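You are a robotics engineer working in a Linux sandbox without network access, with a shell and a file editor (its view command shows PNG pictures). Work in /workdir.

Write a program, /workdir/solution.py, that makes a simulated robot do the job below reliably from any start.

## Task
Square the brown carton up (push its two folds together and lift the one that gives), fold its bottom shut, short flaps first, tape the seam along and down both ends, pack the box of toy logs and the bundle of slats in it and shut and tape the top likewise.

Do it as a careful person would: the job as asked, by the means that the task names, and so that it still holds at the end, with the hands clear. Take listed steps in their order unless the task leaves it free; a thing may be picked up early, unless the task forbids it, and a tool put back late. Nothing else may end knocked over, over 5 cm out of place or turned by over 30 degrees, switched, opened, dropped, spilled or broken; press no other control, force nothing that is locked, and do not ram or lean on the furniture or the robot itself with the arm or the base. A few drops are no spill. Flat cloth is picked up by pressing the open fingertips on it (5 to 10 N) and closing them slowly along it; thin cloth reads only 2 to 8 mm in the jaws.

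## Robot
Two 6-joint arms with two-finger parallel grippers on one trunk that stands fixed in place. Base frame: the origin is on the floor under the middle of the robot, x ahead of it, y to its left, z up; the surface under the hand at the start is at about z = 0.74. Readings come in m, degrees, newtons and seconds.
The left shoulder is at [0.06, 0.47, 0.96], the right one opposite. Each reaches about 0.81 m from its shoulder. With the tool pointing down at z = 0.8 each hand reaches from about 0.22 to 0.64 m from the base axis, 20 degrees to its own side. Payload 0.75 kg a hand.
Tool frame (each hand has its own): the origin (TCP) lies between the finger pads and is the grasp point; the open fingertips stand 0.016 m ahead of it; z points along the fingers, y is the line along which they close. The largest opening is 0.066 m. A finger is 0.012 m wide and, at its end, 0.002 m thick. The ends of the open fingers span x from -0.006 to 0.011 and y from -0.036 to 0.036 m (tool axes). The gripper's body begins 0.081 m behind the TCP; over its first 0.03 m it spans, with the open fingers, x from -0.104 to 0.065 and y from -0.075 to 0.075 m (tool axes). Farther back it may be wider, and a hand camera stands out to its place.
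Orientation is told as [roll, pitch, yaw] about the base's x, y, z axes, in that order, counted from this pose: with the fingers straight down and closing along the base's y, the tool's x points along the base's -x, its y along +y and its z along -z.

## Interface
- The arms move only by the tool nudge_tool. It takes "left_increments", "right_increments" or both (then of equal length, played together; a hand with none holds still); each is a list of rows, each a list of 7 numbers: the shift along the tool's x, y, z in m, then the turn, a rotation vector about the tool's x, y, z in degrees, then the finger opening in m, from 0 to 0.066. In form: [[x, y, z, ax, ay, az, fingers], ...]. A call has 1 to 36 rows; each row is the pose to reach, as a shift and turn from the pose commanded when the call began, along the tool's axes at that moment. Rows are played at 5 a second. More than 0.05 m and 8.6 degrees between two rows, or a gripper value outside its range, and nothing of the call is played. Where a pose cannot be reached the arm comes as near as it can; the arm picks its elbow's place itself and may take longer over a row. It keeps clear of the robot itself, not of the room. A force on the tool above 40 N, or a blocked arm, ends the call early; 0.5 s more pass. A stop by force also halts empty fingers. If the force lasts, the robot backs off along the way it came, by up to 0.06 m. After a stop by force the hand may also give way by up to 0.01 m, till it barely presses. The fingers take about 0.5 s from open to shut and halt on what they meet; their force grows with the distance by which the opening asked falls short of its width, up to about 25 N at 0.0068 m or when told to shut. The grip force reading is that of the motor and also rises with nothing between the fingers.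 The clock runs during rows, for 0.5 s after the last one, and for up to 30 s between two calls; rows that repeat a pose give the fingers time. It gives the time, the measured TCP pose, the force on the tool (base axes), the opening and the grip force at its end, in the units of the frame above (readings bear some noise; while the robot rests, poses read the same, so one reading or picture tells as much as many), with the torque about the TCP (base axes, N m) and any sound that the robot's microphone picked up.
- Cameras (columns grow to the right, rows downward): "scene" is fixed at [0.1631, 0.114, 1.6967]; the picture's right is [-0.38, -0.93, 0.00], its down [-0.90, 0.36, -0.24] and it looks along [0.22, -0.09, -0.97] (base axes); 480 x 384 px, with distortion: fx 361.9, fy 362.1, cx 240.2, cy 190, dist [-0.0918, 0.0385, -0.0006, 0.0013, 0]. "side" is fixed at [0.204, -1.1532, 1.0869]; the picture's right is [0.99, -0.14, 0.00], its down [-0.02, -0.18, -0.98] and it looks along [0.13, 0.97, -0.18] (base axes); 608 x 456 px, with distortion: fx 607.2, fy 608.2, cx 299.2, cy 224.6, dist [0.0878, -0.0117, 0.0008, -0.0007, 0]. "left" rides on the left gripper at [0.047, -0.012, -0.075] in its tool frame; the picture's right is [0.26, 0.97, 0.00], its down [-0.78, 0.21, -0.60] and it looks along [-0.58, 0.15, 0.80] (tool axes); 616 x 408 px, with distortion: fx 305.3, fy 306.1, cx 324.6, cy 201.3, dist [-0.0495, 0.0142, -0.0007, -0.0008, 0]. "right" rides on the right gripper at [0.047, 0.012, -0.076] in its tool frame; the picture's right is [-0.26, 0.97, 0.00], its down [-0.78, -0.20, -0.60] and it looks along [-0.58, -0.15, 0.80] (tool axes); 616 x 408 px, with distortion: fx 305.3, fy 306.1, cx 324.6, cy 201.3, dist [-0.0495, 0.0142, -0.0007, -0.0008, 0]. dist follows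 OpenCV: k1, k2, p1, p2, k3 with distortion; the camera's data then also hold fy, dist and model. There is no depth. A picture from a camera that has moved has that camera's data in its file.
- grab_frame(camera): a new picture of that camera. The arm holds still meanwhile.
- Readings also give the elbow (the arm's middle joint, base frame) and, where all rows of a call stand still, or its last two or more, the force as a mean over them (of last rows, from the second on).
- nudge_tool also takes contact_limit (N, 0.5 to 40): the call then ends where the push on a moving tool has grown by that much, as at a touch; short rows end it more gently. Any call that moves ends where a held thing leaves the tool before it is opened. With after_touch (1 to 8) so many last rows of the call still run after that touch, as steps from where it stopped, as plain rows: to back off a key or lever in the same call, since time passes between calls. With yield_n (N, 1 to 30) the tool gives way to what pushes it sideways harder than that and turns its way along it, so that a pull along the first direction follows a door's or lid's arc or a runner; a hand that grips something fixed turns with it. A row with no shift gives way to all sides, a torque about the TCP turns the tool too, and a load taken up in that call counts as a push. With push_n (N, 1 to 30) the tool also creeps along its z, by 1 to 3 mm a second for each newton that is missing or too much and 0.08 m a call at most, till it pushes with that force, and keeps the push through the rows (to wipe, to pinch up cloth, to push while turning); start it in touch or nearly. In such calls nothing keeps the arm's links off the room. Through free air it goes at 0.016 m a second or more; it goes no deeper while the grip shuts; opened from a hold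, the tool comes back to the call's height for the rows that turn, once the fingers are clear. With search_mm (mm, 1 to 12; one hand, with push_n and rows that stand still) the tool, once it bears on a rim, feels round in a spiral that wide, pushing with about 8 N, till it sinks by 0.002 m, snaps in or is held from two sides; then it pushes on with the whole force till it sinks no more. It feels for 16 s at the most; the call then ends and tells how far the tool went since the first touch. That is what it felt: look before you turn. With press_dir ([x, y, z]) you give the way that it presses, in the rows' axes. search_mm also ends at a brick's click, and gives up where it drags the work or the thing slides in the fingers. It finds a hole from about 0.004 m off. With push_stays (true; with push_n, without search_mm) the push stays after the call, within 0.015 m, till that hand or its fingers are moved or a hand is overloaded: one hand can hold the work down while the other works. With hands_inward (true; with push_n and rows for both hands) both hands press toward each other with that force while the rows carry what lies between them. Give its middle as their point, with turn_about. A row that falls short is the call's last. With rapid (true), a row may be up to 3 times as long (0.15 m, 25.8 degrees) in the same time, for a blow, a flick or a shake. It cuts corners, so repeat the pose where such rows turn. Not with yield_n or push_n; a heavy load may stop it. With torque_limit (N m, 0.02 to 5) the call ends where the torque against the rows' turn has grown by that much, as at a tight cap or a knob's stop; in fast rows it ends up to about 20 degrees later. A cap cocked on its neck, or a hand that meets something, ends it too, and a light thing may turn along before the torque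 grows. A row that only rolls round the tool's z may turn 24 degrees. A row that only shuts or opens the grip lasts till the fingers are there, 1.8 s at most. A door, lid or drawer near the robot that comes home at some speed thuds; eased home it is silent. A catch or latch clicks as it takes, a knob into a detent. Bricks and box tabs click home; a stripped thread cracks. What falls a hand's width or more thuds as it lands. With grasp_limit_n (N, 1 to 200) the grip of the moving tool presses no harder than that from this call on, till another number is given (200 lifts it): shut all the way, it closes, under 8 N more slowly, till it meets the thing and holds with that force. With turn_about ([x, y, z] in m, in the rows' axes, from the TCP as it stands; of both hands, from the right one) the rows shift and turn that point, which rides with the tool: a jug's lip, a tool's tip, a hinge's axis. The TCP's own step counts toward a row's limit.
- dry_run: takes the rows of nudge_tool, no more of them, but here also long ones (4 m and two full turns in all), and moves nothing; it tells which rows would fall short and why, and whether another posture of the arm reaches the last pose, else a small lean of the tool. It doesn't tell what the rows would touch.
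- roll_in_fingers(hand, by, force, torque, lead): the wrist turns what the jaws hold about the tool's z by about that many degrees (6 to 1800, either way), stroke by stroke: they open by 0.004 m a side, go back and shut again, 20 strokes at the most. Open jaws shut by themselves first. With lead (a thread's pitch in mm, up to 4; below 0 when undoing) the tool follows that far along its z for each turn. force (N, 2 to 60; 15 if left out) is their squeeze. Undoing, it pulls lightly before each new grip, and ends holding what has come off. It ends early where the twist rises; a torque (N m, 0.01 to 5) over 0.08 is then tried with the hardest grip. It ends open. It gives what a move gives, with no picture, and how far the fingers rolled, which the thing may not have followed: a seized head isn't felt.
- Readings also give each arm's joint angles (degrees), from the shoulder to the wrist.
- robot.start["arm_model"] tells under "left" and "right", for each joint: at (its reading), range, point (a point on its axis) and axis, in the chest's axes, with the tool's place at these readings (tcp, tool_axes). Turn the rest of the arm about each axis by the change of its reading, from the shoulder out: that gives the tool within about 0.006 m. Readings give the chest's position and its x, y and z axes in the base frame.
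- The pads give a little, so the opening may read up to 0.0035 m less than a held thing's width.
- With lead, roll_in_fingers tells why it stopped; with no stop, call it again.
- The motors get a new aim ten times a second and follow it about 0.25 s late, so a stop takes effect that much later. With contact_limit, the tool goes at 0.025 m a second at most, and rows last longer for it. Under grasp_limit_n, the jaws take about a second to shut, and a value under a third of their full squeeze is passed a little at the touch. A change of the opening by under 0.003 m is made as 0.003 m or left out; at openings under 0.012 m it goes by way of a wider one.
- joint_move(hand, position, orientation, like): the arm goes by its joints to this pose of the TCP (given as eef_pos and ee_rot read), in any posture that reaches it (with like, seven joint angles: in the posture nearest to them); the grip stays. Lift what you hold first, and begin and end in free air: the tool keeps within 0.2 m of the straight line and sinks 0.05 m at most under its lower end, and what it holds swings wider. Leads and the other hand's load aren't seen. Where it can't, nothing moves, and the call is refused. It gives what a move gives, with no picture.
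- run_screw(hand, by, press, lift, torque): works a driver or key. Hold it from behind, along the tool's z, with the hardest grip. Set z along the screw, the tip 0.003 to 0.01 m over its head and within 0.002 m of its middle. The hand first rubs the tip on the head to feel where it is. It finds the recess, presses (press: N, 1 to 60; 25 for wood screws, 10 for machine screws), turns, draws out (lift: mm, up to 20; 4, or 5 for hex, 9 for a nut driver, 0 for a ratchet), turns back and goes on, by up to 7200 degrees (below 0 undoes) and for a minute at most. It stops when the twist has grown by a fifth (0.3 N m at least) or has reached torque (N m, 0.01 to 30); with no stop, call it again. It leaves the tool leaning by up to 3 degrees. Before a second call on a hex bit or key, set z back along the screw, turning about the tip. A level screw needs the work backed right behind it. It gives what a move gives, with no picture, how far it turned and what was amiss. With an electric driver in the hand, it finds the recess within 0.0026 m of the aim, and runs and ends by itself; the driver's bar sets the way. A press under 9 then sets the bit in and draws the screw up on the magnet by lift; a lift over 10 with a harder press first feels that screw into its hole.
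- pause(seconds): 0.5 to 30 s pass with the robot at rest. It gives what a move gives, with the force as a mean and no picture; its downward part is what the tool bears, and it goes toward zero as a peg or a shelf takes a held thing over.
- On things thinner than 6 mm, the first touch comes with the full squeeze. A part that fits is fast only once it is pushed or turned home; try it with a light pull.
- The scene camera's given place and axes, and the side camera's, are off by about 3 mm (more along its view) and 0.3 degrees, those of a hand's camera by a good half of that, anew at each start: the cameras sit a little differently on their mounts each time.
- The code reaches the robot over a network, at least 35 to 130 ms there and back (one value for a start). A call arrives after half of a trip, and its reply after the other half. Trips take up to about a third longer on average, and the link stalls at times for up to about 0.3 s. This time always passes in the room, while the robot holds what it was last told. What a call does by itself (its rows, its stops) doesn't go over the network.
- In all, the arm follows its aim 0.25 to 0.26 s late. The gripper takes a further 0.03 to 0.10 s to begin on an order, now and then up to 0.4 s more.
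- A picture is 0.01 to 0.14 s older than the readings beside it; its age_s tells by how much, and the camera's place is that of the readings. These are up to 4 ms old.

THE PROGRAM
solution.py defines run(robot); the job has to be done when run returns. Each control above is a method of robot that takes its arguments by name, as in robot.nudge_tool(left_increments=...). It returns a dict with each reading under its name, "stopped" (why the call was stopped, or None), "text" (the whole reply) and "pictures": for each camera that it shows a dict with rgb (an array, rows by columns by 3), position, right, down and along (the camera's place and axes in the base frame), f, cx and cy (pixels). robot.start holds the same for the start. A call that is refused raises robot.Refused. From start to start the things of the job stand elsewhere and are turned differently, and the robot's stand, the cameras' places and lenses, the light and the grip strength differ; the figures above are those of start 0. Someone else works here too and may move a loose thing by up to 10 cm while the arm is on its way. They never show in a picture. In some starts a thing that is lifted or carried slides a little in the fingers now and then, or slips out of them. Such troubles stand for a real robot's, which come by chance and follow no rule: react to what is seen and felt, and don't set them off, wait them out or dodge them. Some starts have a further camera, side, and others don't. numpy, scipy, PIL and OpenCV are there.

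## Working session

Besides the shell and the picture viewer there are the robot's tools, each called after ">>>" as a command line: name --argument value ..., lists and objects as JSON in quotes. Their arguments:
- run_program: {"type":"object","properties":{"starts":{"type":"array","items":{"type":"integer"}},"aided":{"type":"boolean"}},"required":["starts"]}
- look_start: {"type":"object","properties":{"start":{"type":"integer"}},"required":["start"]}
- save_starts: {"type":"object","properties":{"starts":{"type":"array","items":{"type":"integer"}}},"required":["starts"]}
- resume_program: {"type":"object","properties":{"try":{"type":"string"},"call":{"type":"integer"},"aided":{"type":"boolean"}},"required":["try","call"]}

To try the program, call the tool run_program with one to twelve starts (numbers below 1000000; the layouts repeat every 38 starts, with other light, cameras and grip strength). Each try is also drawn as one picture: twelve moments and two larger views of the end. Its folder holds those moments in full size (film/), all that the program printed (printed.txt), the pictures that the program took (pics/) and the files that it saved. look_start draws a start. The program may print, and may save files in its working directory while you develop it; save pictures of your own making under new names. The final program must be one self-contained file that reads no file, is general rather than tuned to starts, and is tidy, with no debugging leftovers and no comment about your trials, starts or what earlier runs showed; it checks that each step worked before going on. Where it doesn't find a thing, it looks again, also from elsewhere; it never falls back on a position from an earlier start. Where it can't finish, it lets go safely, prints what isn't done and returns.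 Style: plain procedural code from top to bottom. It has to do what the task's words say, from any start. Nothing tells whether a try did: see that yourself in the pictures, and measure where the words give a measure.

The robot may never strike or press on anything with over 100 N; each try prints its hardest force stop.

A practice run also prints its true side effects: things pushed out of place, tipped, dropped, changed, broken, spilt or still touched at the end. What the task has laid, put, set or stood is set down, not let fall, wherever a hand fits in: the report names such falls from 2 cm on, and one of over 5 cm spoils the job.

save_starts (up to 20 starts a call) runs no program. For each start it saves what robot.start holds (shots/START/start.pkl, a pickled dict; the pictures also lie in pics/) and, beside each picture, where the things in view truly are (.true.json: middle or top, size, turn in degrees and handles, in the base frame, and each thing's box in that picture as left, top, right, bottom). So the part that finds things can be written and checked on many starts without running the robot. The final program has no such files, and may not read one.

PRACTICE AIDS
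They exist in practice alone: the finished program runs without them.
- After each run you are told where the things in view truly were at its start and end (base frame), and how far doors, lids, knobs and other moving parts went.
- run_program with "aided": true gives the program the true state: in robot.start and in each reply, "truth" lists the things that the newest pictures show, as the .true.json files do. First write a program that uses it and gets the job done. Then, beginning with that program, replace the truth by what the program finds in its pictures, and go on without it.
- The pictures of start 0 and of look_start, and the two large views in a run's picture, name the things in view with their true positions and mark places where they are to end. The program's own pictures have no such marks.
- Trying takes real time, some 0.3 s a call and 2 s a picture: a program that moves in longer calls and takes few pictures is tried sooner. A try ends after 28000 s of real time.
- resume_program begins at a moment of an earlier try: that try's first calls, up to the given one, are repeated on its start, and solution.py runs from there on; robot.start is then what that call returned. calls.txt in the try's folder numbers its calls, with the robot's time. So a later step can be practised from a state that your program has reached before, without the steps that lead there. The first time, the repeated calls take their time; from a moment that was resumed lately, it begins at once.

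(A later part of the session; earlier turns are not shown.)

```bash
cd /workdir && ls && wc -l src/*.py && cat src/core.py
```

```text
exp
pics
runs
shots
solution.py
src
start0
tools
v
   344 src/core.py
   296 src/core_h1.py
   335 src/core_k1.py
   342 src/core_m1.py
   252 src/core_old.py
   201 src/dev.py
   131 src/dev_h1.py
   142 src/dev_i1.py
   181 src/dev_l1.py
   198 src/dev_m1.py
   133 src/dev_old.py
   278 src/find.py
   157 src/find_i1.py
   247 src/find_k1.py
   254 src/find_l1.py
   270 src/find_m1.py
   676 src/job.py
   274 src/job_h1.py
   440 src/job_i1.py
   582 src/job_j1.py
   621 src/job_k1.py
   621 src/job_l1.py
   664 src/job_m1.py
   153 src/see.py
   153 src/see_m1.py
   164 src/see_old.py
  8109 total
from collections import namedtuple

import cv2
import numpy as np
from scipy.optimize import minimize
from scipy.spatial.transform import Rotation as Rot

HANDS = ("left", "right")
CAMERAS = ("scene", *HANDS)
SIDE = {"left": -1, "right": 1}
X, Y, UP = np.eye(3)
TOOL_DOWN = np.diag([-1.0, 1.0, -1.0])
TOOL_IN_WRIST = np.array([[0.0, 0.0, 1.0], [0.0, 1.0, 0.0], [-1.0, 0.0, 0.0]])
UPPER_ARM, UPPER_BEND, FOREARM, HAND = 0.3059, 11.23, 0.3, 0.1997
JOINT_LOW = np.array([-175, -104, 13, -173, -103, -173])
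JOINT_HIGH = np.array([175, 69, 176, 173, 124, 173])
NEUTRAL = (10.0, -5.0, 95.0, 0.0, 80.0, 0.0)
OPEN = 0.066
FINGER_POINTS = np.array([(0.0025 + x * (0.0055 + 0.38 * up), y * (0.035 + 0.2 * up), 0.016 - up)
                          for up in np.linspace(0, 0.068, 12) for x in (-1, 1) for y in (-1, -0.7, 0.7, 1)])
BODY_POINTS = np.array([(x, y, z) for xs, ys, zs in (((0.064,), (-0.03, 0, 0.03), (-0.06,)),
                                                     ((-0.03, 0.03), (-0.075, -0.025, 0.025, 0.075), (-0.081, -0.14)),
                                                     ((-0.104, -0.07, 0.065), (-0.025, 0.025), (-0.078, -0.115)),
                                                     ((-0.035, 0.035), (-0.035, 0.035), (-0.2,)))
                        for x in xs for y in ys for z in zs])
HAND_POINTS = np.vstack([FINGER_POINTS, BODY_POINTS])
SLACK = np.array([0.17, 0.3, 0.48, 0.15, 0.27, 0.2])
SAG = np.array([[0, 0, 0], [1.055, 0.754, 0.181], [0, 0.401, 0.035], [0, 0, 0.545], [0, 0, 0.29], [0, 0, 0]])
LOAD_SAG = np.array([0, 1.15, 0.5, 3.5, 2.3, 3.0])
SOFTNESS = np.array([0.26, 0.3, 0.18, 0.7, 0.2, 3.0])
DECK = (np.array([0, 0, 0.655]), np.eye(3), np.array([0.384, 1.3, 0.4]))
S = {}


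class Unfinished(Exception):
    pass


def unit(v):
    return np.asarray(v, float) / np.linalg.norm(v)


def turn(axis, degrees):
    return cv2.Rodrigues(unit(axis) * np.radians(degrees))[0]


def level(heading):
    return np.array([np.cos(np.radians(heading)), np.sin(np.radians(heading)), 0.0])


def heading_of(v):
    return float(np.degrees(np.arctan2(v[1], v[0])))


def wrap(angle, period=360):
    return (angle + period / 2) % period - period / 2


def aim(heading, dip, roll=0.0):
    """Tool axes with the fingers pointing along heading, dip degrees below the horizon."""
    return turn(UP, heading) @ turn(Y, dip - 90) @ TOOL_DOWN @ turn(UP, roll)


def shoulder(h):
    return np.array([0.06, -0.47 * SIDE[h], 0.96])


def links(h, q):
    """The axes of the six joints, the directions of upper arm, forearm and hand, and the tool's axes."""
    s = SIDE[h]
    waist = turn(UP, s * q[0])
    fore = waist @ turn(Y, q[1] + q[2] - 90) @ turn(X, s * q[3])
    hand = fore @ turn(Y, q[4]) @ turn(X, s * q[5])
    joints = np.array([s * UP, waist[:, 1], waist[:, 1], s * fore[:, 0], fore[:, 1], s * hand[:, 0]])
    return joints, np.array([waist @ turn(Y, q[1] + UPPER_BEND) @ UP, fore[:, 0], hand[:, 0]]), hand @ TOOL_IN_WRIST


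def forward(h, q):
    _, limbs, axes = links(h, q)
    return shoulder(h) + np.array([UPPER_ARM, FOREARM, HAND]) @ limbs, axes


def sag(h, q):
    """By how many degrees each joint gives under the weight of the arm and of what the hand carries."""
    joints, limbs, axes = links(h, q)
    levers = SAG @ limbs
    if S["load"][h] is not None:
        from_wrist = HAND * limbs[2] + axes @ S["load"][h]
        from_elbow = from_wrist + FOREARM * limbs[1]
        from_shoulder = from_elbow + UPPER_ARM * limbs[0]
        levers += LOAD_SAG[:, None] * np.array([from_shoulder] * 2 + [from_elbow] + [from_wrist] * 3)
    return np.sum(joints * np.cross(UP, levers), axis=1)


def strain(h, q, push):
    """By how many degrees each joint has to be led on for the tool to push with the given force."""
    joints, limbs, _ = links(h, q)
    levers = np.cumsum((np.array([[UPPER_ARM], [FOREARM], [HAND]]) * limbs)[::-1], axis=0)[[2, 2, 1, 0, 0, 0]]
    return SOFTNESS * np.sum(joints * np.cross(levers, push), axis=1)


def inverse(h, p, axes, near):
    """Joint angles for a tool pose, nearest to the given ones; None if the arm is too short."""
    s = SIDE[h]
    w = p - HAND * axes[:, 2] - shoulder(h)
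    d = np.linalg.norm(w)
    if d >= UPPER_ARM + FOREARM:
        return None
    lift = np.degrees(np.arcsin(w[2] / d) + np.arccos((UPPER_ARM ** 2 + d * d - FOREARM ** 2) / (2 * UPPER_ARM * d)))
    bend = np.degrees(np.arccos((UPPER_ARM ** 2 + FOREARM ** 2 - d * d) / (2 * UPPER_ARM * FOREARM)))
    arm = [s * heading_of(w), 90 - lift - UPPER_BEND, 180 - bend + UPPER_BEND]
    m = (turn(UP, s * arm[0]) @ turn(Y, arm[1] + arm[2] - 90)).T @ axes @ TOOL_IN_WRIST.T
    a, b, c = np.degrees([np.arctan2(m[1, 0], -m[2, 0]), np.arccos(np.clip(m[0, 0], -1, 1)), np.arctan2(m[0, 1], m[0, 2])])
    ways = [np.array(arm + [s * a, b, s * c]), np.array(arm + [s * a + 180, -b, s * c + 180])]
    ways = sorted((near + wrap(q - near) for q in ways), key=lambda q: np.abs(q - near).sum())
    return ways[0] if within(h, ways[0]) or abs(near[4]) > 20 else wrap(ways[1])


def note(reply):
    """Keeps a reply's readings, with the tool poses corrected by the joints' offsets."""
    for h in HANDS:
        if h + "_eef_pos" in reply:
            axes = Rot.from_euler("xyz", reply[h + "_ee_rot"], degrees=True).as_matrix() @ TOOL_DOWN
            S["read"][h] = (np.array(reply[h + "_eef_pos"]), axes)
            S["joints"][h] = np.delete(reply[h + "_joint angles"], 2)
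            S["at"][h] = true_pose(h, S["read"][h], S["joints"][h], S["offset"][h])
            S["force"][h] = np.array(reply[h + "_ft_force"])
            S["width"][h] = reply[h + "_gripper_width"]
    S["heard"] += reply.get("heard", "")
    S["views"] = None
    return reply


def true_pose(h, read, joints, offset):
    (p0, r0), (p1, r1) = forward(h, joints), forward(h, joints + offset)
    return read[0] + p1 - p0, r1 @ r0.T @ read[1]


def begin(robot):
    S.update(robot=robot, read={}, at={}, joints={}, force={}, width={}, heard="", things=dict(deck=[DECK]), places={}, cast={},
             packed=[], way_back=None, mount={camera: np.zeros(6) for camera in CAMERAS},
             offset={h: np.zeros(6) for h in HANDS}, lead={h: np.zeros(6) for h in HANDS},
             grip={h: OPEN for h in HANDS}, push={h: np.zeros(3) for h in HANDS}, load={h: None for h in HANDS})
    note(robot.start)
    S["sent"] = dict(S["read"])
    S["goal"] = dict(S["joints"])
    S["cmd"] = dict(S["at"])


def set_offsets(h, offset):
    S["goal"][h] = S["goal"][h] + offset - S["offset"][h]
    S["offset"][h] = np.array(offset, float)
    S["cmd"][h] = forward(h, S["goal"][h])
    S["at"][h] = true_pose(h, S["read"][h], S["joints"][h], S["offset"][h])


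def between(a, b, t):
    swing = Rot.from_matrix(a[1].T @ b[1]).as_rotvec()
    return (a[0] + (b[0] - a[0]) * t, a[1] @ Rot.from_rotvec(swing * t).as_matrix(),
            *(u + (v - u) * t for u, v in zip(a[2:], b[2:])))


def gap(a, b):
    return np.linalg.norm(b[0] - a[0]), np.degrees(Rot.from_matrix(a[1].T @ b[1]).magnitude())


def within(h, q):
    return q is not None and np.all(JOINT_LOW < q - S["offset"][h]) and np.all(q - S["offset"][h] < JOINT_HIGH)


def plan_rows(h, poses):
    """Turns true poses into rows of (joints, lead against the joints' friction, pose to send, opening)."""
    q, lead, rows = S["goal"][h], S["lead"][h], []
    for p, axes, grip, push in poses:
        new = inverse(h, p, axes, q)
        if not within(h, new):
            raise Unfinished(f"the {h} hand can't reach {np.round(p, 3)}")
        give = sag(h, new)
        slack = SLACK + np.eye(6)[1] * 0.6 * abs(give[1])
        lead = np.clip(lead + 8 * (new - q), -slack, slack)
        q = new
        rows.append((q, lead, forward(h, q - S["offset"][h] - give + lead + strain(h, q, push)), grip, push))
    return rows


def play(rows):
    """Plays planned rows and keeps track of where the command lies afterwards."""
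    for k in range(0, len(next(iter(rows.values()))), 36):
        part = {h: r[k:k + 36] for h, r in rows.items()}
        args = {}
        for h, r in part.items():
            p0, r0 = S["sent"][h]
            args[h + "_increments"] = [
                [*map(float, r0.T @ (p - p0)), *map(float, Rot.from_matrix(r0.T @ axes).as_rotvec(degrees=True)),
                 float(np.clip(grip, 0, OPEN))] for _, _, (p, axes), grip, _ in r]
        reply = note(S["robot"].nudge_tool(**args))
        behind = max(gap(S["at"][h], forward(h, r[-1][0]))[0] for h, r in part.items())
        short = behind > 0.015 and next((f"{key}: {text}" for key, text in reply.items() if "out of reach" in key), None)
        if reply["stopped"] or short:
            for h in HANDS if reply["stopped"] else part:
                rest_at(h, S["joints"][h] + S["offset"][h])
            raise Unfinished(reply["stopped"] or short)
        for h, r in part.items():
            S["goal"][h], S["lead"][h], S["sent"][h], S["grip"][h], S["push"][h] = r[-1]
            S["cmd"][h] = forward(h, S["goal"][h])
            S["goal"][h] = inverse(h, *S["cmd"][h], S["joints"][h] + S["offset"][h])


def rest_at(h, q):
    """Notes that the command lies where it holds the arm at these true joint angles."""
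    S["goal"][h], S["cmd"][h], S["sent"][h] = q, forward(h, q), forward(h, q - S["offset"][h] - sag(h, q))
    S["lead"][h], S["push"][h] = np.zeros(6), np.zeros(3)


def move(left=None, right=None, step=0.03, swing=7.0):
    """Takes one or both hands along straight lines through (position, axes[, opening[, push]]) poses."""
    paths = {h: [p] if isinstance(p, tuple) else list(p) for h, p in zip(HANDS, (left, right)) if p is not None}
    last = {h: (*S["cmd"][h], S["grip"][h], S["push"][h]) for h in paths}
    poses = {h: [] for h in paths}
    for k in range(max(map(len, paths.values()))):
        goal = {}
        for h, path in paths.items():
            w = path[min(k, len(path) - 1)]
            w = (*w, None, np.zeros(3)) if len(w) == 2 else (*w, np.zeros(3))[:4]
            goal[h] = tuple(old if new is None else np.asarray(new, float) for old, new in zip(last[h], w))
        n = max(int(max(np.divide(gap(last[h], goal[h]), (step, swing)).max(),
                        np.linalg.norm(goal[h][3] - last[h][3]) / 8) - 1e-6) + 1 for h in paths)
        for h in paths:
            poses[h] += [between(last[h], goal[h], (i + 1) / n) for i in range(n)]
        last = goal
    rows = {h: plan_rows(h, poses[h]) for h in paths}
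    for h in rows:
        sent = [S["sent"][h]] + [row[2] for row in rows[h]]
        if step > 0.002 and any(d > 0.048 or a > 8.4 for d, a in map(gap, sent, sent[1:])):
            return move(left, right, 0.7 * step, 0.7 * swing)
    play(rows)


def follow(h, q, poses):
    """The joint angles along a path begun in posture q, or None where a joint leaves its range or has to race."""
    way, last = [q], poses[0]
    for pose in poses[1:]:
        d, a = gap(last, pose)
        n = int(max(d / 0.02, a / 6)) + 1
        for i in range(n):
            way.append(inverse(h, *between(last[:2], pose[:2], (i + 1) / n), way[-1]))
            if not within(h, way[-1]) or np.abs(way[-1] - way[-2]).max() > 45:
                return None
        last = pose
    return np.array(way)


def posture(h, poses, spare=0.5):
    """The joint angles at the first pose from which the arm gets through the others best, or None."""
    q = inverse(h, *poses[0][:2], np.zeros(6))
    options = []
    for start in [] if q is None else (q, wrap(q * [1, 1, 1, 1, -1, 1] + [0, 0, 0, 180, 0, 180])):
        way = follow(h, start, poses) if within(h, start) else None
        if way is not None:
            room = np.minimum(way - S["offset"][h] - JOINT_LOW, JOINT_HIGH - way + S["offset"][h])
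            if room.min() > spare:
                cost = np.abs(start - S["goal"][h]).max() - 8 * min(room[:, 3:].min(), 25) + 60 * (start[4] < 0)
                options.append((cost, start))
    return min(options, key=lambda option: option[0])[1] if options else None


def reaches(h, poses, spare=0.5):
    return posture(h, poses, spare) is not None


def first_reachable(h, paths, spare):
    for path in paths:
        if reaches(h, path, spare):
            return path
    raise Unfinished(f"the {h} hand can't get to its work")


def glide(h, q):
    """Turns all joints evenly to these angles."""
    steps = int(np.abs(q - S["goal"][h]).max() / 6) + 2
    move(**{h: [forward(h, angles) for angles in np.linspace(S["goal"][h], q, steps)[1:]]}, step=0.04, swing=8)


def swing_to(h, q):
    """Takes an arm by its joints to these joint angles; tells whether the robot found a way."""
    p, axes = forward(h, q - S["offset"][h] - sag(h, q))
    try:
        reply = note(S["robot"].joint_move(
            hand=h, position=p.tolist(), like=np.insert(q, 2, 0).tolist(),
            orientation=Rot.from_matrix(axes @ TOOL_DOWN).as_euler("xyz", degrees=True).tolist()))
    except S["robot"].Refused:
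        return False
    if reply["stopped"]:
        for hand in HANDS:
            rest_at(hand, S["joints"][hand] + S["offset"][hand])
        raise Unfinished(reply["stopped"])
    rest_at(h, q)
    return True


def jump(h, *poses):
    """Takes a hand through free air to the first pose, in a posture that suits the ones to follow."""
    q = posture(h, poses)
    if q is None:
        raise Unfinished(f"the {h} hand can't reach {np.round(poses[0][0], 3)} and go on from there")
    way = follow(h, S["goal"][h], [S["cmd"][h], poses[0]])
    if way is not None and np.abs(way[-1] - q).max() < 1 and np.abs(np.diff(way, axis=0)).max() < 20:
        move(**{h: poses[0]}, step=0.04, swing=8)
    elif swing_to(h, q) or swing_to(h, np.array(NEUTRAL)) and swing_to(h, q):
        move(**{h: poses[0]})
    else:
        raise Unfinished(f"the {h} arm finds no way to {np.round(poses[0][0], 3)}")


def hand_points(poses):
    return np.concatenate([pose[0] + HAND_POINTS @ pose[1].T for pose in poses])


def clearance(points, *without):
    """How near the points come to the things that have been seen."""
    return min((np.abs((points - centre) @ axes) - size / 2).max(axis=1).min()
               for name, boxes in S["things"].items() if name not in without for centre, axes, size in boxes)


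def at(point, axes, part, *opening):
    """The tool pose that brings a part of the hand, given in the tool's axes, to a point."""
    return (point - axes @ part, axes, *opening)


def where(h, part):
    return S["at"][h][0] + S["at"][h][1] @ part


def shifted(pose, by):
    return (pose[0] + by, *pose[1:])


def pressing(pose, newtons):
    return (*pose[:3], -UP * newtons)


def both(path, **options):
    """Moves both hands along the path that a function gives for each."""
    move(**{h: path(h) for h in HANDS}, **options)
```

```bash
cd /workdir && sed -n 1,520p src/job.py
```

```text
TIP_FRONT, TIP_END, TIP_BACK = (np.array([x, 0, 0.016]) for x in (-0.003, 0.0045, 0.008))
ROLLER = np.array([0.2325, -0.0345, 0])
GUN_WIDTH = 0.022
GUN_MIDDLE = np.array([0.094, 0.018, 0])
GUN_GRIP = (np.array([0.036, 0, -0.011]), aim(0, 55, 180))
GUN_HANGING = (GUN_GRIP[0], turn(Y, -13.5) @ GUN_GRIP[1])
GUN_UPRIGHT = np.array([[0, 0, 1.0], [0, 1, 0], [-1, 0, 0]])
GUN_ALOFT = (0, -8, 85, 0, 70)
QUARTER_TURN = ((42, 30, 0, 45), (132, -40, 0, 45))
FOOT_SLIDE = ([20, 75], [0, 45])
TAPING_PLACES = ((np.array([0.362, -0.15, TABLE]), 135), (np.array([0.395, -0.158, TABLE]), 131))
PACKING_PLACES = ((np.array([0.367, -0.09, TABLE]), 116), (np.array([0.4, -0.08, TABLE]), 114))


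def spot(box, along, across=0, height=0):
    """A point given in mm to the left of, behind and above the reference point of a carton (point, heading)."""
    return box[0] + (level(box[1]) * along + level(box[1] - 90) * across + UP * height) / 1000


def inward(h, box):
    return box[1] + 90 - 90 * SIDE[h]


def from_end(h, box, along, across, height, opening=66, dip=45, part=TIP_BACK):
    """A hand that comes from its own end of the carton, its fingertips that many mm from the middle."""
    return at(spot(box, -SIDE[h] * along, across, height), aim(inward(h, box), dip), part, opening / 1000)


def raised(box, z):
    return np.array([box[0][0], box[0][1], z]), box[1]


def partway(a, b, t):
    return a[0] + (b[0] - a[0]) * t, a[1] + (b[1] - a[1]) * t


def apart(a, b, distance, angle):
    return np.linalg.norm((a[0] - b[0])[:2]) > distance or abs(wrap(a[1] - b[1], 180)) > angle


def get_ready(path):
    """Takes both hands to the start of their paths and makes sure that the carton is still where it was."""
    for h in HANDS:
        jump(h, *path(h))
    box = S["carton"]
    *point, heading = locate([look(camera) for camera in CAMERAS], box.parts, box[1] + np.arange(-30, 31, 10), box)
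    if apart((np.array([*point, TABLE]), heading), box, 0.014, 7):
        raise Unfinished("the carton has been moved")


def folding_pose(h, flat, wall, squeeze=0, press=0, gap=0):
    """Where a hand has its fold when the short walls have risen to the given angle.

    The left hand backs its fold near the table. The right fingertips sit in the notch of theirs and press along the
    wall, which keeps the carton's foot from sliding."""
    cos, sin, _ = level(wall)
    slide = np.interp(wall, *FOOT_SLIDE)
    if h == "left":
        dip = np.interp(wall, [10, 60, 90], [72, 66, 52])
        along, height = 103 + 4 * sin - slide, np.interp(wall, [10, 60, 90], [4, 6, 36])
    else:
        dip = np.interp(wall, [2, 20, 90, 138], [78, 70, 70, 80])
        along, height = 103 + 140 * cos + 3 * sin + slide, 140 * sin + np.interp(wall, [12, 45], [4, 2])
    inwards = SIDE[h] * level(flat[1])
    return (*from_end(h, flat, along + gap, 0, height, 55, dip, TIP_FRONT),
            squeeze * inwards + (h == "right") * press * (cos * inwards - sin * UP))


def squaring_path(h, flat, start=2):
    walls = [wall for wall in (20, 60, 90, 138)[:4 - (h == "left")] if wall > start]
    path = [folding_pose(h, flat, start, gap=13), *(folding_pose(h, flat, wall) for wall in walls)]
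    return [shifted(path[0], UP * 0.1), *path]


def can_square(flat, spare):
    """Whether both arms get through squaring up and standing up a carton that lies there."""
    if min(clearance(hand_points(squaring_path(h, flat))) for h in HANDS) < 0.002 * spare:
        return False
    standing = standing_paths((spot(flat, -52), flat[1] + 2))
    return all(reaches(h, path, 1 + spare) for h in HANDS for path in (squaring_path(h, flat), standing[h]))


def better_place(flat):
    """The nearest free place where the flat carton can be worked on, with room to spare if there is any."""
    middle, shifts = spot(flat, -70), np.arange(-0.12, 0.121, 0.015)
    places = [(middle + [dx, dy, 0] + 0.07 * level(heading), heading) for dx in shifts for dy in shifts for heading in (flat[1], 78, 92, 104)]
    places.sort(key=lambda place: np.linalg.norm(spot(place, -70) - middle) + 0.001 * abs(place[1] - flat[1]))
    outline = block(range(-245, 106, 25), range(-115, 116, 23), [5])
    for spare in (5 + S["misses"], 3, 1.5, 0):
        for goal in places:
            if goal[0][0] > S["work"][0][0] and clearance(goal[0] + outline @ turn(UP, goal[1]).T) > 0 and can_square(goal, spare):
                return goal
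    raise Unfinished("there is no room to square the carton up")


def dragging_path(h, flat, goal, heading, dip):
    rows = ((0, 120, 0), (0, 30, 0), *((t, 12, 6) for t in (0, 0.25, 0.5, 0.75, 1)), (1, 120, 0))
    return [pressing(at(spot(partway(flat, goal, t), -70 - SIDE[h] * 100, 0, height), aim(SIDE[h] * heading, dip), TIP_END, 0.0), newtons)
            for t, height, newtons in rows]


def drag_flat(flat, goal):
    """Draws the flat carton over the table with a fingertip of each hand."""
    paths = {h: first_reachable(h, (dragging_path(h, flat, goal, *slant) for slant in ((68, 66), (58, 52), (45, 78))), 2) for h in HANDS}
    get_ready(paths.get)
    both(lambda h: paths[h][1], step=0.02)
    both(lambda h: paths[h][2:-1], step=0.007)
    both(lambda h: paths[h][-1], step=0.02)


def feel_table(flat):
    """How much higher than assumed each hand finds the table, beside its fold."""
    found = {}
    for height in np.arange(0.007, -0.01, -0.002):
        before = {h: where(h, TIP_BACK)[2] - TABLE for h in HANDS if h not in found}
        poses = {h: folding_pose(h, flat, 2, gap=13) for h in before}
        move(**{h: shifted(pose, UP * (TABLE + height - (pose[0] + pose[1] @ TIP_BACK)[2])) for h, pose in poses.items()})
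        now = {h: where(h, TIP_BACK)[2] - TABLE for h in before}
        found.update({h: z for h, z in now.items() if z > max(height + 0.0022, before[h] - 0.0009)})
        if len(found) == 2:
            break
    if len(found) < 2 or max(found.values()) > 0.006:
        raise Unfinished("the fingertips don't find the table beside the folds")
    return found


def open_tube(tube):
    """Pushes the two folds together, lifts the right one and bends the creases over until they stay square."""
    def fold(*states):
        both(lambda h: [shifted(folding_pose(h, flat, *state), UP * rise[h]) for state in states], step=0.005)
        return np.linalg.norm(where("left", TIP_FRONT) - where("right", TIP_FRONT))
    start = 2 if tube.wall < 12 else tube.wall
    flat, rise = (spot(tube, np.interp(start, *FOOT_SLIDE)), tube[1]), dict(left=0, right=0)
    get_ready(lambda h: squaring_path(h, flat, start))
    both(lambda h: shifted(folding_pose(h, flat, start, gap=13), UP * (0.012 - 0.005 * (h == "right"))), step=0.02)
    if start < 12:
        # Only a push level with the creases opens them; each new attempt pushes at a slightly different height.
        S["misses"] += 1
        rise = feel_table(flat)
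        rise["right"] += (0.001, -0.0015, -0.003, 0, -0.0045)[S["misses"] % 5]
        fold((2, 0, 0, 13), (2, 0, 0, 6))
        span = fold((2, 0, 0, -3), (2, 12))
        if span < 0.3415:
            raise Unfinished("a fingertip has ridden over its fold")
        for squeeze in (14, 18):
            given = span - fold((20, squeeze))
            if given > 0.015:
                raise Unfinished("a fingertip has slid off its fold")
            if given > 0.0028:
                break
        else:
            fold((2, 10), (2, 0, 0, 13))
            raise Unfinished("the folds of the carton don't give")
    else:
        fold((start, 0, 0, 13), (start,), (start, 12 if start < 20 else 4))
    fold(*(state for state in ((20, 15), (30, 10), (45, 5, 4), (60, 3, 8), (75, 2, 12), (90, 2, 12)) if state[0] > start))
    move(left=from_end("left", flat, 145, 0, 170, 66, 45), step=0.02)
    move(right=[folding_pose("right", flat, wall, 0, 12) for wall in (100, 110, 120, 130, 138)], step=0.005)
    move(right=[shifted(folding_pose("right", flat, wall, gap=gap), UP * 0.004)
                for wall, gap in ((138, 0), (125, 4), (110, 8), (90, 12), (75, 15))], step=0.008)
    move(right=shifted(folding_pose("right", flat, 75, gap=30), UP * 0.06), step=0.02)


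def clamp_pose(h, box, hold, gap, newtons):
    """The shut left hand is a pivot on its end wall; the open right hand is spun about the carton's long axis."""
    spin, dip, skew, roll = hold
    push = SIDE[h] * newtons * level(box[1])
    if h == "left":
        axes = aim(min(box[1] - 180, -80), np.interp(box[0][2] - TABLE, [0.06, 0.11], [38, 30]), roll)
        return (*at(spot(box, 112 + gap), axes, TIP_END, 0.0), push)
    axes = turn(level(box[1]), spin) @ aim(box[1] - skew, dip)
    return (*at(spot(box, -109 - gap - 5.5 * abs(np.sin(np.radians(dip)))), axes, TIP_END, OPEN), push)


def carrying_paths(start, goal, clamps, lift, swerve=0, squeeze=13):
    """For each hand: down beside the carton, onto its end wall, up, round and down to the goal, and away."""
    def pose(h, t, gap, newtons=0, height=None):
        point, heading = partway(start, goal, t)
        box = raised((point, heading + swerve * np.sin(np.pi * t)), height or point[2])
        return clamp_pose(h, box, np.dot([1 - t, t], clamps), gap, newtons)
    return {h: [shifted(pose(h, 0, 25), UP * 0.14), pose(h, 0, 25), pose(h, 0, 1), pose(h, 0, -2, squeeze),
                *(pose(h, t, -2, squeeze, lift) for t in np.linspace(0, 1, 13)),
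                pose(h, 1, -2, squeeze), pose(h, 1, 1), pose(h, 1, 25), shifted(pose(h, 1, 25), UP * (TABLE + 0.255 - goal[0][2]))]
            for h in HANDS}


def carry(paths):
    """Clamps the carton between its end walls, takes it along the paths and sets it down."""
    get_ready(paths.get)
    both(lambda h: paths[h][1], step=0.02)
    both(lambda h: paths[h][2:4], step=0.005)
    both(lambda h: paths[h][4:-4], step=0.012, swing=5)
    both(lambda h: paths[h][-4:-1], step=0.006)
    both(lambda h: paths[h][-1], step=0.025)


def standing_paths(tube):
    point, heading = S["work"]
    goal = (spot((point + X * 0.012, heading), 0, 15, 114), heading - 3)
    return carrying_paths(raised(tube, TABLE + 0.089), goal, QUARTER_TURN, TABLE + 0.18, -5)


def square_up():
    """Opens the flat carton into a square tube and stands that on end, bottom up."""
    if find_carton(survey(), INVERTED):
        return True
    tube = seek_carton()
    for name in PARTS:
        note_thing(name, seek(name, find_thing, name))
    if tube.wall > 70:
        return carry(standing_paths((spot(tube, -75 / np.tan(np.radians(tube.wall))), tube[1])))
    goal = tube if tube.wall > 12 or can_square(tube, 2 + S["misses"]) else better_place(tube)
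    if apart(goal, tube, 0.01, 3):
        drag_flat(tube, goal)
    else:
        open_tube(tube)


def turn_over():
    """Turns the carton onto its taped bottom."""
    box = seek_carton(INVERTED)
    goal, lying = raised(S["packing"], TABLE + 0.054), find_lying(survey(), box)
    if lying:
        S["carton"] = lying
        return carry(carrying_paths((spot(lying, 0, -30, 74), lying[1]), goal, QUARTER_TURN[::-1], TABLE + 0.18))
    if taped_share(survey(), raised(box, TABLE + INVERTED / 1000)) < 0.5:
        return bool(seek_carton(UPRIGHT))
    skew = np.clip(0.7 * (box.wall - 90), -10, 3)
    paths = carrying_paths(raised(box, TABLE + 0.111), goal, ((181, -40, skew, -45), (1, 40, skew, 60)), TABLE + 0.195, -6)
    if apart(box, S["work"], 0.04, 15) or not all(reaches(h, paths[h]) for h in HANDS):
        return slide(box, partway(S["work"], S["packing"], 0.2), INVERTED)
    carry(paths)


def slide(box, goal, top):
    """Pushes the standing carton over the table between both hands, which also sets its walls square."""
    height, shear = TABLE + (0.112 if top == INVERTED else 0.06), 90 - box.wall
    for dip, skew in ((42, 0), (52, 0), (52, -15), (52, 15), (62, -25), (62, 25)):
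        clamps = (0, dip, shear + skew, 45), (0, 42, -0.3 * shear, 45)
        paths = carrying_paths(raised(box, height), raised(goal, height), clamps, height, squeeze=6 + 0.25 * abs(shear))
        if all(reaches(h, paths[h]) for h in HANDS):
            return carry(paths)
    raise Unfinished("the hands can't reach the ends of the carton")


def astride(h, lid, finger, along, across, height, roll, opening, newtons=0, dip=45):
    """A hand astride the long flap on its left, placed by its inner (-1) or outer (1) fingertip."""
    part = np.array([0.008 if finger < 0 else 0.002, finger * opening / 2000, 0.016])
    point = spot(lid, -SIDE[h] * along, -SIDE[h] * across, height)
    return pressing(at(point, aim(inward(h, lid), dip, roll), part, opening / 1000), newtons)


def folding_path(h, lid):
    return [from_end(h, lid, 140, 0, 105, 56, 56), from_end(h, lid, 135, 0, 50, 56), astride(h, lid, -1, 135, 34, 50, 0, 66),
            astride(h, lid, -1, 89, 32, -10, 90, 66), astride(h, lid, 1, 62, 34, 2, 90, 66, 14, 74),
            astride(h, lid, 1, 160, 32, 100, 90, 66, 0, 60)]


def fold_short_flaps(lid, depth):
    """Pushes each short flap in with two fingertips, which also keeps the carton square."""
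    def path(*rows):
        return lambda h: [pressing(from_end(h, lid, along, 0, z, 56), newtons) for along, z, newtons in rows]
    get_ready(lambda h: folding_path(h, lid))
    both(path((135, 50, 0)), step=0.02)
    both(path((107, 50, 0), (87, 42, 0), (77, 24, 1), (77, 5, 4), (82, -depth, 7)), step=0.006)
    both(path((82, 10, 0), (100, 35, 0), (135, 50, 0)), step=0.012)


def fold_long_flaps(lid):
    """One finger of each hand keeps a short flap down while the other rolls a long flap over it."""
    def path(finger, *rows):
        return lambda h: [astride(h, lid, finger, *row) for row in rows]
    both(path(-1, (135, 34, 50, 0, 66), (100, 34, 40, 0, 66), (86, 32, 24, 15, 66)), step=0.015)
    both(path(-1, (86, 32, 5, 25, 66, 2), (89, 32, -10, 30, 66, 10), (89, 32, -10, 40, 66, 20)), step=0.006)
    both(path(-1, (89, 32, -8, 55, 66, 22), (89, 32, -7, 65, 66, 22), (89, 32, -6, 75, 62, 22), (89, 32, -6, 90, 52, 22)),
         step=0.003, swing=3)
    for h in HANDS[::-1]:
        move(**{h: path(1, (54, 33, 29, 90, 54, 9, 56), (57, 34, 28, 90, 60, 6, 65), (62, 35, 24, 90, 66, 6, 72))(h)},
             step=0.004, swing=3)
        move(**{h: astride(h, lid, 1, 62, 34, 2, 90, 66, 14, 74)}, step=0.005)
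    move(left=[astride("left", lid, 1, 62, 36, 45, 90, 66, 0, 74), astride("left", lid, 1, 70, 36, 75, 90, 66, 0, 65),
               from_end("left", lid, 70, 12, 75, dip=50), from_end("left", lid, 60, 12, 50, dip=50)], step=0.015)
    move(left=[from_end("left", lid, 58, 10, 25, dip=50), pressing(from_end("left", lid, 58, 3, 2, dip=50), 14)], step=0.006)
    move(right=[astride("right", lid, 1, 62, 34, 30, 90, 66, 0, 74), astride("right", lid, 1, 160, 32, 100, 90, 66, 0, 60)], step=0.015)


def hold_flaps(lid):
    """Presses long flaps that have sprung up down again, with a finger of the left hand on each."""
    path = [from_end("left", lid, along, 0, z, dip=50) for along, z in ((90, 130), (60, 60), (58, 25), (58, 2))]
    get_ready({"left": path, "right": [LOOKOUTS[0]["right"]]}.get)
    move(left=path[1], step=0.015)
    move(left=[path[2], pressing(path[3], 14)], step=0.006)


def gun_pose(lid, along, height, lean, steer=0, yaw=0, across=0):
    """The tool pose for the gun's roller at that place over the seam, its handle leaning ahead by lean degrees."""
    grip, axes = S["gun"]
    gun = turn(UP, lid[1] + 90 + yaw) @ turn(Y, -steer) @ turn(X, lean) @ GUN_UPRIGHT
    return spot(lid, along, across, height) + gun @ (grip - ROLLER), gun @ axes


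def handle_pose(gun, grip):
    return gun[0] + turn(UP, gun[1]) @ grip[0], turn(UP, gun[1]) @ grip[1]


def gun_path(gun, grip):
    """Down to the gun's handle; the hand comes in turned, since the wrist can't follow the arm's own plane here."""
    for twist in (0, -4, 4, -8, 8, -12, 12):
        for lead in (-20, 20):
            hold = handle_pose((gun[0], gun[1] + twist), grip)
            path = [shifted(handle_pose((gun[0], gun[1] + twist + lead), grip), UP * 0.18), shifted(hold, UP * 0.04), hold]
            if reaches("right", path, 4) and clearance(hand_points(path), GUN) > 0:
                return path
    raise Unfinished("the right hand can't reach the tape gun's place")


def roll_aloft(*poses):
    """Gets to the first pose by way of a posture in which the wrist is free to roll with the gun in hand."""
    q = posture("right", poses)
    if q is None:
        raise Unfinished("the right hand can't take the tape gun along its way")
    if np.abs(q - S["goal"]["right"])[3:].max() > 90:
        glide("right", np.array([*GUN_ALOFT, S["goal"]["right"][5]]))
        glide("right", np.array([*GUN_ALOFT, q[5]]))
    jump("right", *poses)


def holds(h, width):
    return abs(S["width"][h] - width) < 0.005


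def take_gun():
    """Picks the tape gun up by its handle; after a miss or a slip it looks again."""
    gun = S["places"][GUN]
    for _ in range(5):
        path = gun_path(gun, GUN_GRIP)
        move(right=(None, None, OPEN))
        roll_aloft(*path)
        gun, expected = find_thing([look("right"), look("scene")], GUN), gun
        if gun is None:
            break
        if apart(gun, expected, 0.02, 10):
            continue
        S["gun_home"], path = S["gun_home"] or gun, gun_path(gun, GUN_GRIP)
        roll_aloft(*path)
        try:
            move(right=path[1:], step=0.014)
            move(right=[(*path[2], 0.0)] * 4)
            if holds("right", GUN_WIDTH):
                S["gun"], S["load"]["right"] = GUN_HANGING, GUN_GRIP[1].T @ (GUN_MIDDLE - GUN_GRIP[0])
                move(right=[path[1], path[0], shifted(path[0], UP * 0.1)], step=0.014)
        except Unfinished as trouble:
            print(f"Trouble with the tape gun: {trouble}")
        if holds("right", GUN_WIDTH):
            return
        S["load"]["right"] = None
        move(right=[(None, None, OPEN)] * 3 + [shifted(S["cmd"]["right"], UP * 0.04), path[0]], step=0.014)
        swing_to("right", S["goal"]["right"])
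    raise Unfinished("the tape gun can't be picked up")


def note_grip():
    """Sees from outside how the gun sits in the fingers."""
    def grip(along, aside, deep, pivot, pry):
        return GUN_HANGING[0] + [along, aside, deep], turn(Y, pivot) @ turn(UP, -pry) @ GUN_HANGING[1]

    def build(*values):
        point, axes = grip(*values)
        axes = S["at"]["right"][1] @ axes.T
        return placed([*GUN_PARTS, ("card", drum(*ROLLER[:2] * 1000, 13, (-24, 24)))], S["at"]["right"][0] - axes @ point, axes)
    if not holds("right", GUN_WIDTH):
        raise Unfinished("the tape gun is no longer held")
    S["gun"] = grip(*fit([look("scene"), look("left")], build, [(0, 0, 0, pivot, 0) for pivot in (0, -8, 8)],
                         [0.005, 0.002, 0.003, 3, 2], [0.008, 0.002, 0.003, 5, 1]))


def lay_gun_down():
    """Puts the gun back where it lay; held level, it hangs with its handle against the palm."""
    path = gun_path(S["gun_home"], (S["gun"][0], GUN_HANGING[1]))
    roll_aloft(shifted(path[0], UP * 0.1), *path)
    move(right=path[:2], step=0.016)
    move(right=shifted(path[2], UP * 0.002), step=0.005)
    S["load"]["right"], S["gun"] = None, GUN_HANGING
    move(right=[(*path[2], OPEN)] * 3 + path[1::-1], step=0.016)
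    roll_aloft(LOOKOUTS[0]["right"])


def side_hold(lid, height):
    return at(spot(lid, 35, 56, height), aim(lid[1] + 132, 50), TIP_BACK, 0.0)


def at_end(lid, end, along, height):
    """The row for the roller at the right (-1) or left (1) end wall, the gun as level as the table or the robot's deck allows."""
    z = lid[0][2] + height / 1000 - TABLE
    if end < 0:
        return -along, height, -np.interp(z, [0.054, 0.085], [56, 64]), 0, 0
    return along, height, np.interp(z, [0.054, 0.09], [71, 79]), 14, 10


def taping_path(lid):
    rows = [(-175, 60, -25), at_end(lid, -1, 145, -38), at_end(lid, -1, 104, -5), (-100, 22, -10), (100, 0, -10),
            at_end(lid, 1, 130, -8), at_end(lid, 1, 104, -38)]
    return [gun_pose(lid, *row) for row in rows]


def can_tape(lid, spare):
    """Whether the right arm gets along the seam without stretching so far that it gives way."""
    path = taping_path(lid)
    return reaches("right", path, spare) and min(inverse("right", *pose, np.zeros(6))[2] for pose in path) > 31 + 3.5 * spare


def roll_tape(lid, *rows, step=0.005):
    """Takes the gun through rows as for gun_pose; tells in mm how far along and how high its roller has got."""
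    S["heard"] = ""
    move(right=[gun_pose(lid, *row) for row in rows], step=step, swing=3)
    if S["width"]["right"] < GUN_WIDTH - 0.005:
        raise Unfinished("the tape gun is no longer held")
    point = where("right", S["gun"][1].T @ (ROLLER - S["gun"][0])) - lid[0]
    return 1000 * point @ level(lid[1]), 1000 * point[2]


def tape_end(lid, end, heights):
    """Presses the tape onto an end wall at these heights, each time till it takes or the handle pries the fingers apart."""
    wall = 126
    for height in heights:
        roll_tape(lid, at_end(lid, end, wall + 2, height))
        width = S["width"]["right"]
        for along in np.arange(wall - 5, 92, -2.5):
            wall = end * roll_tape(lid, at_end(lid, end, along, height))[0]
            if "rip" in S["heard"] or wall - along > 11.5 or S["width"]["right"] > width + 0.0005:
                break
        roll_tape(lid, at_end(lid, end, wall + 2, height))
    return wall


def tape_seam(lid):
    """Lays tape up the right end, along the seam and down the left end, and cuts it there."""
    roll_aloft(*taping_path(lid))
    note_grip()
    roll_tape(lid, (-160, 10, -40), at_end(lid, -1, 145, -38), step=0.015)
    wall = tape_end(lid, -1, (-37, -21, -2))
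    roll_tape(lid, (-wall - 2, 20, -55), (-112, 24, -30))
    for along in (-101, -94, -87, -80):
        if roll_tape(lid, (along - 8, 24, -10), (along, 20, -10), (along, -1, -10, 0, 0, -3))[1] > 6:
            break
    else:
        raise Unfinished("the roller finds no hold on the flaps")
    for along in (-70, -5):
        if roll_tape(lid, (along, -2, -10, 0, 0, -5))[0] < along - 12:
            raise Unfinished("the roller has got stuck")
    move(left=[from_end("left", lid, 60, 0, 30), from_end("left", lid, 80, 30, 40, 0), side_hold(lid, 40)], step=0.012, swing=5)
    move(left=side_hold(lid, -20), step=0.006)
    roll_tape(lid, (97, -2, -10, 0, 0, -6))
    roll_tape(lid, (108, 16, -5), (126, 12, 5), (130, 0, 30), at_end(lid, 1, 130, -8))
    wall = tape_end(lid, 1, (-5, -21, -35))
    roll_tape(lid, (wall, -38, 45), (wall - 8, -41, 28))
    roll_tape(lid, (135, -38, 22), (140, 50, 15), step=0.01)
    move(right=[gun_pose(lid, 60, 80, 0), gun_pose(lid, -170, 90, -20)], step=0.025)
    note_grip()
    move(left=[side_hold(lid, 40), from_end("left", lid, 170, 0, 120, 66, 50)], step=0.02)


def is_taped(lid, depth):
    """Whether tape runs along the whole seam and that many mm down both ends, as seen from close by."""
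    views = list(survey())
    for h in HANDS:
        poses = (from_end(h, lid, along, 0, 10, 66, dip) for along, dip in ((215, 62), (200, 72), (185, 80), (175, 62), (165, 45)))
        path = first_reachable(h, ([shifted(pose, UP * 0.08), pose] for pose in poses), 2)
        jump(h, *path)
        move(**{h: path[1]})
        views.append(look(h))
        move(**{h: path[0]})
        if tape_contrast(views[-1], lid, [(-110 * SIDE[h], -down) for down in range(8, depth, 6)]).min() < 0.2:
            return False
    return taped_share(views, lid) > 0.95


def close_side(top):
    """Folds the upper flaps shut, the short ones first, and tapes their seam."""
    box = seek_carton(top)
    lid = raised(box, TABLE + top / 1000)
    if looks_shut(survey()[2], lid) and is_taped(lid, 33 if S["strips"].count(top) < 3 else 15):
        return True
    if apart(box, S["work"], 0.02, 8) or box.wall < 76 or not (can_tape(lid, 3) and reaches("right", folding_path("right", lid), 3)):
        return slide(box, S["work"], top)
    note_thing(GUN, seek(GUN, find_thing, GUN))
    if box.flaps[:2].min() < 30:
        fold_short_flaps(lid, 12 if top == INVERTED else 3)
        fold_long_flaps(lid)
    else:
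        hold_flaps(lid)
    jump("right", LOOKOUTS[0]["right"])
    views = [look("scene"), look("right")]
    lid = raised(find_carton(views, top) or box, lid[0][2] + 0.002)
    if not looks_shut(views[1], lid):
        raise Unfinished("the long flaps aren't down")
    if not can_tape(lid, 1):
        raise Unfinished("the carton has drifted out of the tape gun's reach")
    take_gun()
    tape_seam(lid)
    S["strips"].append(top)
    lay_gun_down()


def put_gun_back():
    """Makes sure that the tape gun lies where it was taken from."""
    if S["gun_home"] and apart(note_thing(GUN, seek(GUN, find_thing, GUN)), S["gun_home"], 0.03, 15):
        take_gun()
        return lay_gun_down()
    S["gun_home"] = None
    return True


def splay_flaps():
    """Bends the two long flaps outwards, so that a hand fits between them."""
    def pose(h, angle, radius=56, newtons=0):
        sin, cos = np.sin(np.radians(angle)), np.cos(np.radians(angle))
        return (*from_end(h, lid, 0, -SIDE[h] * (72 + radius * sin - 5 * cos), radius * cos + 4 * sin, 0, 56, TIP_END),
```

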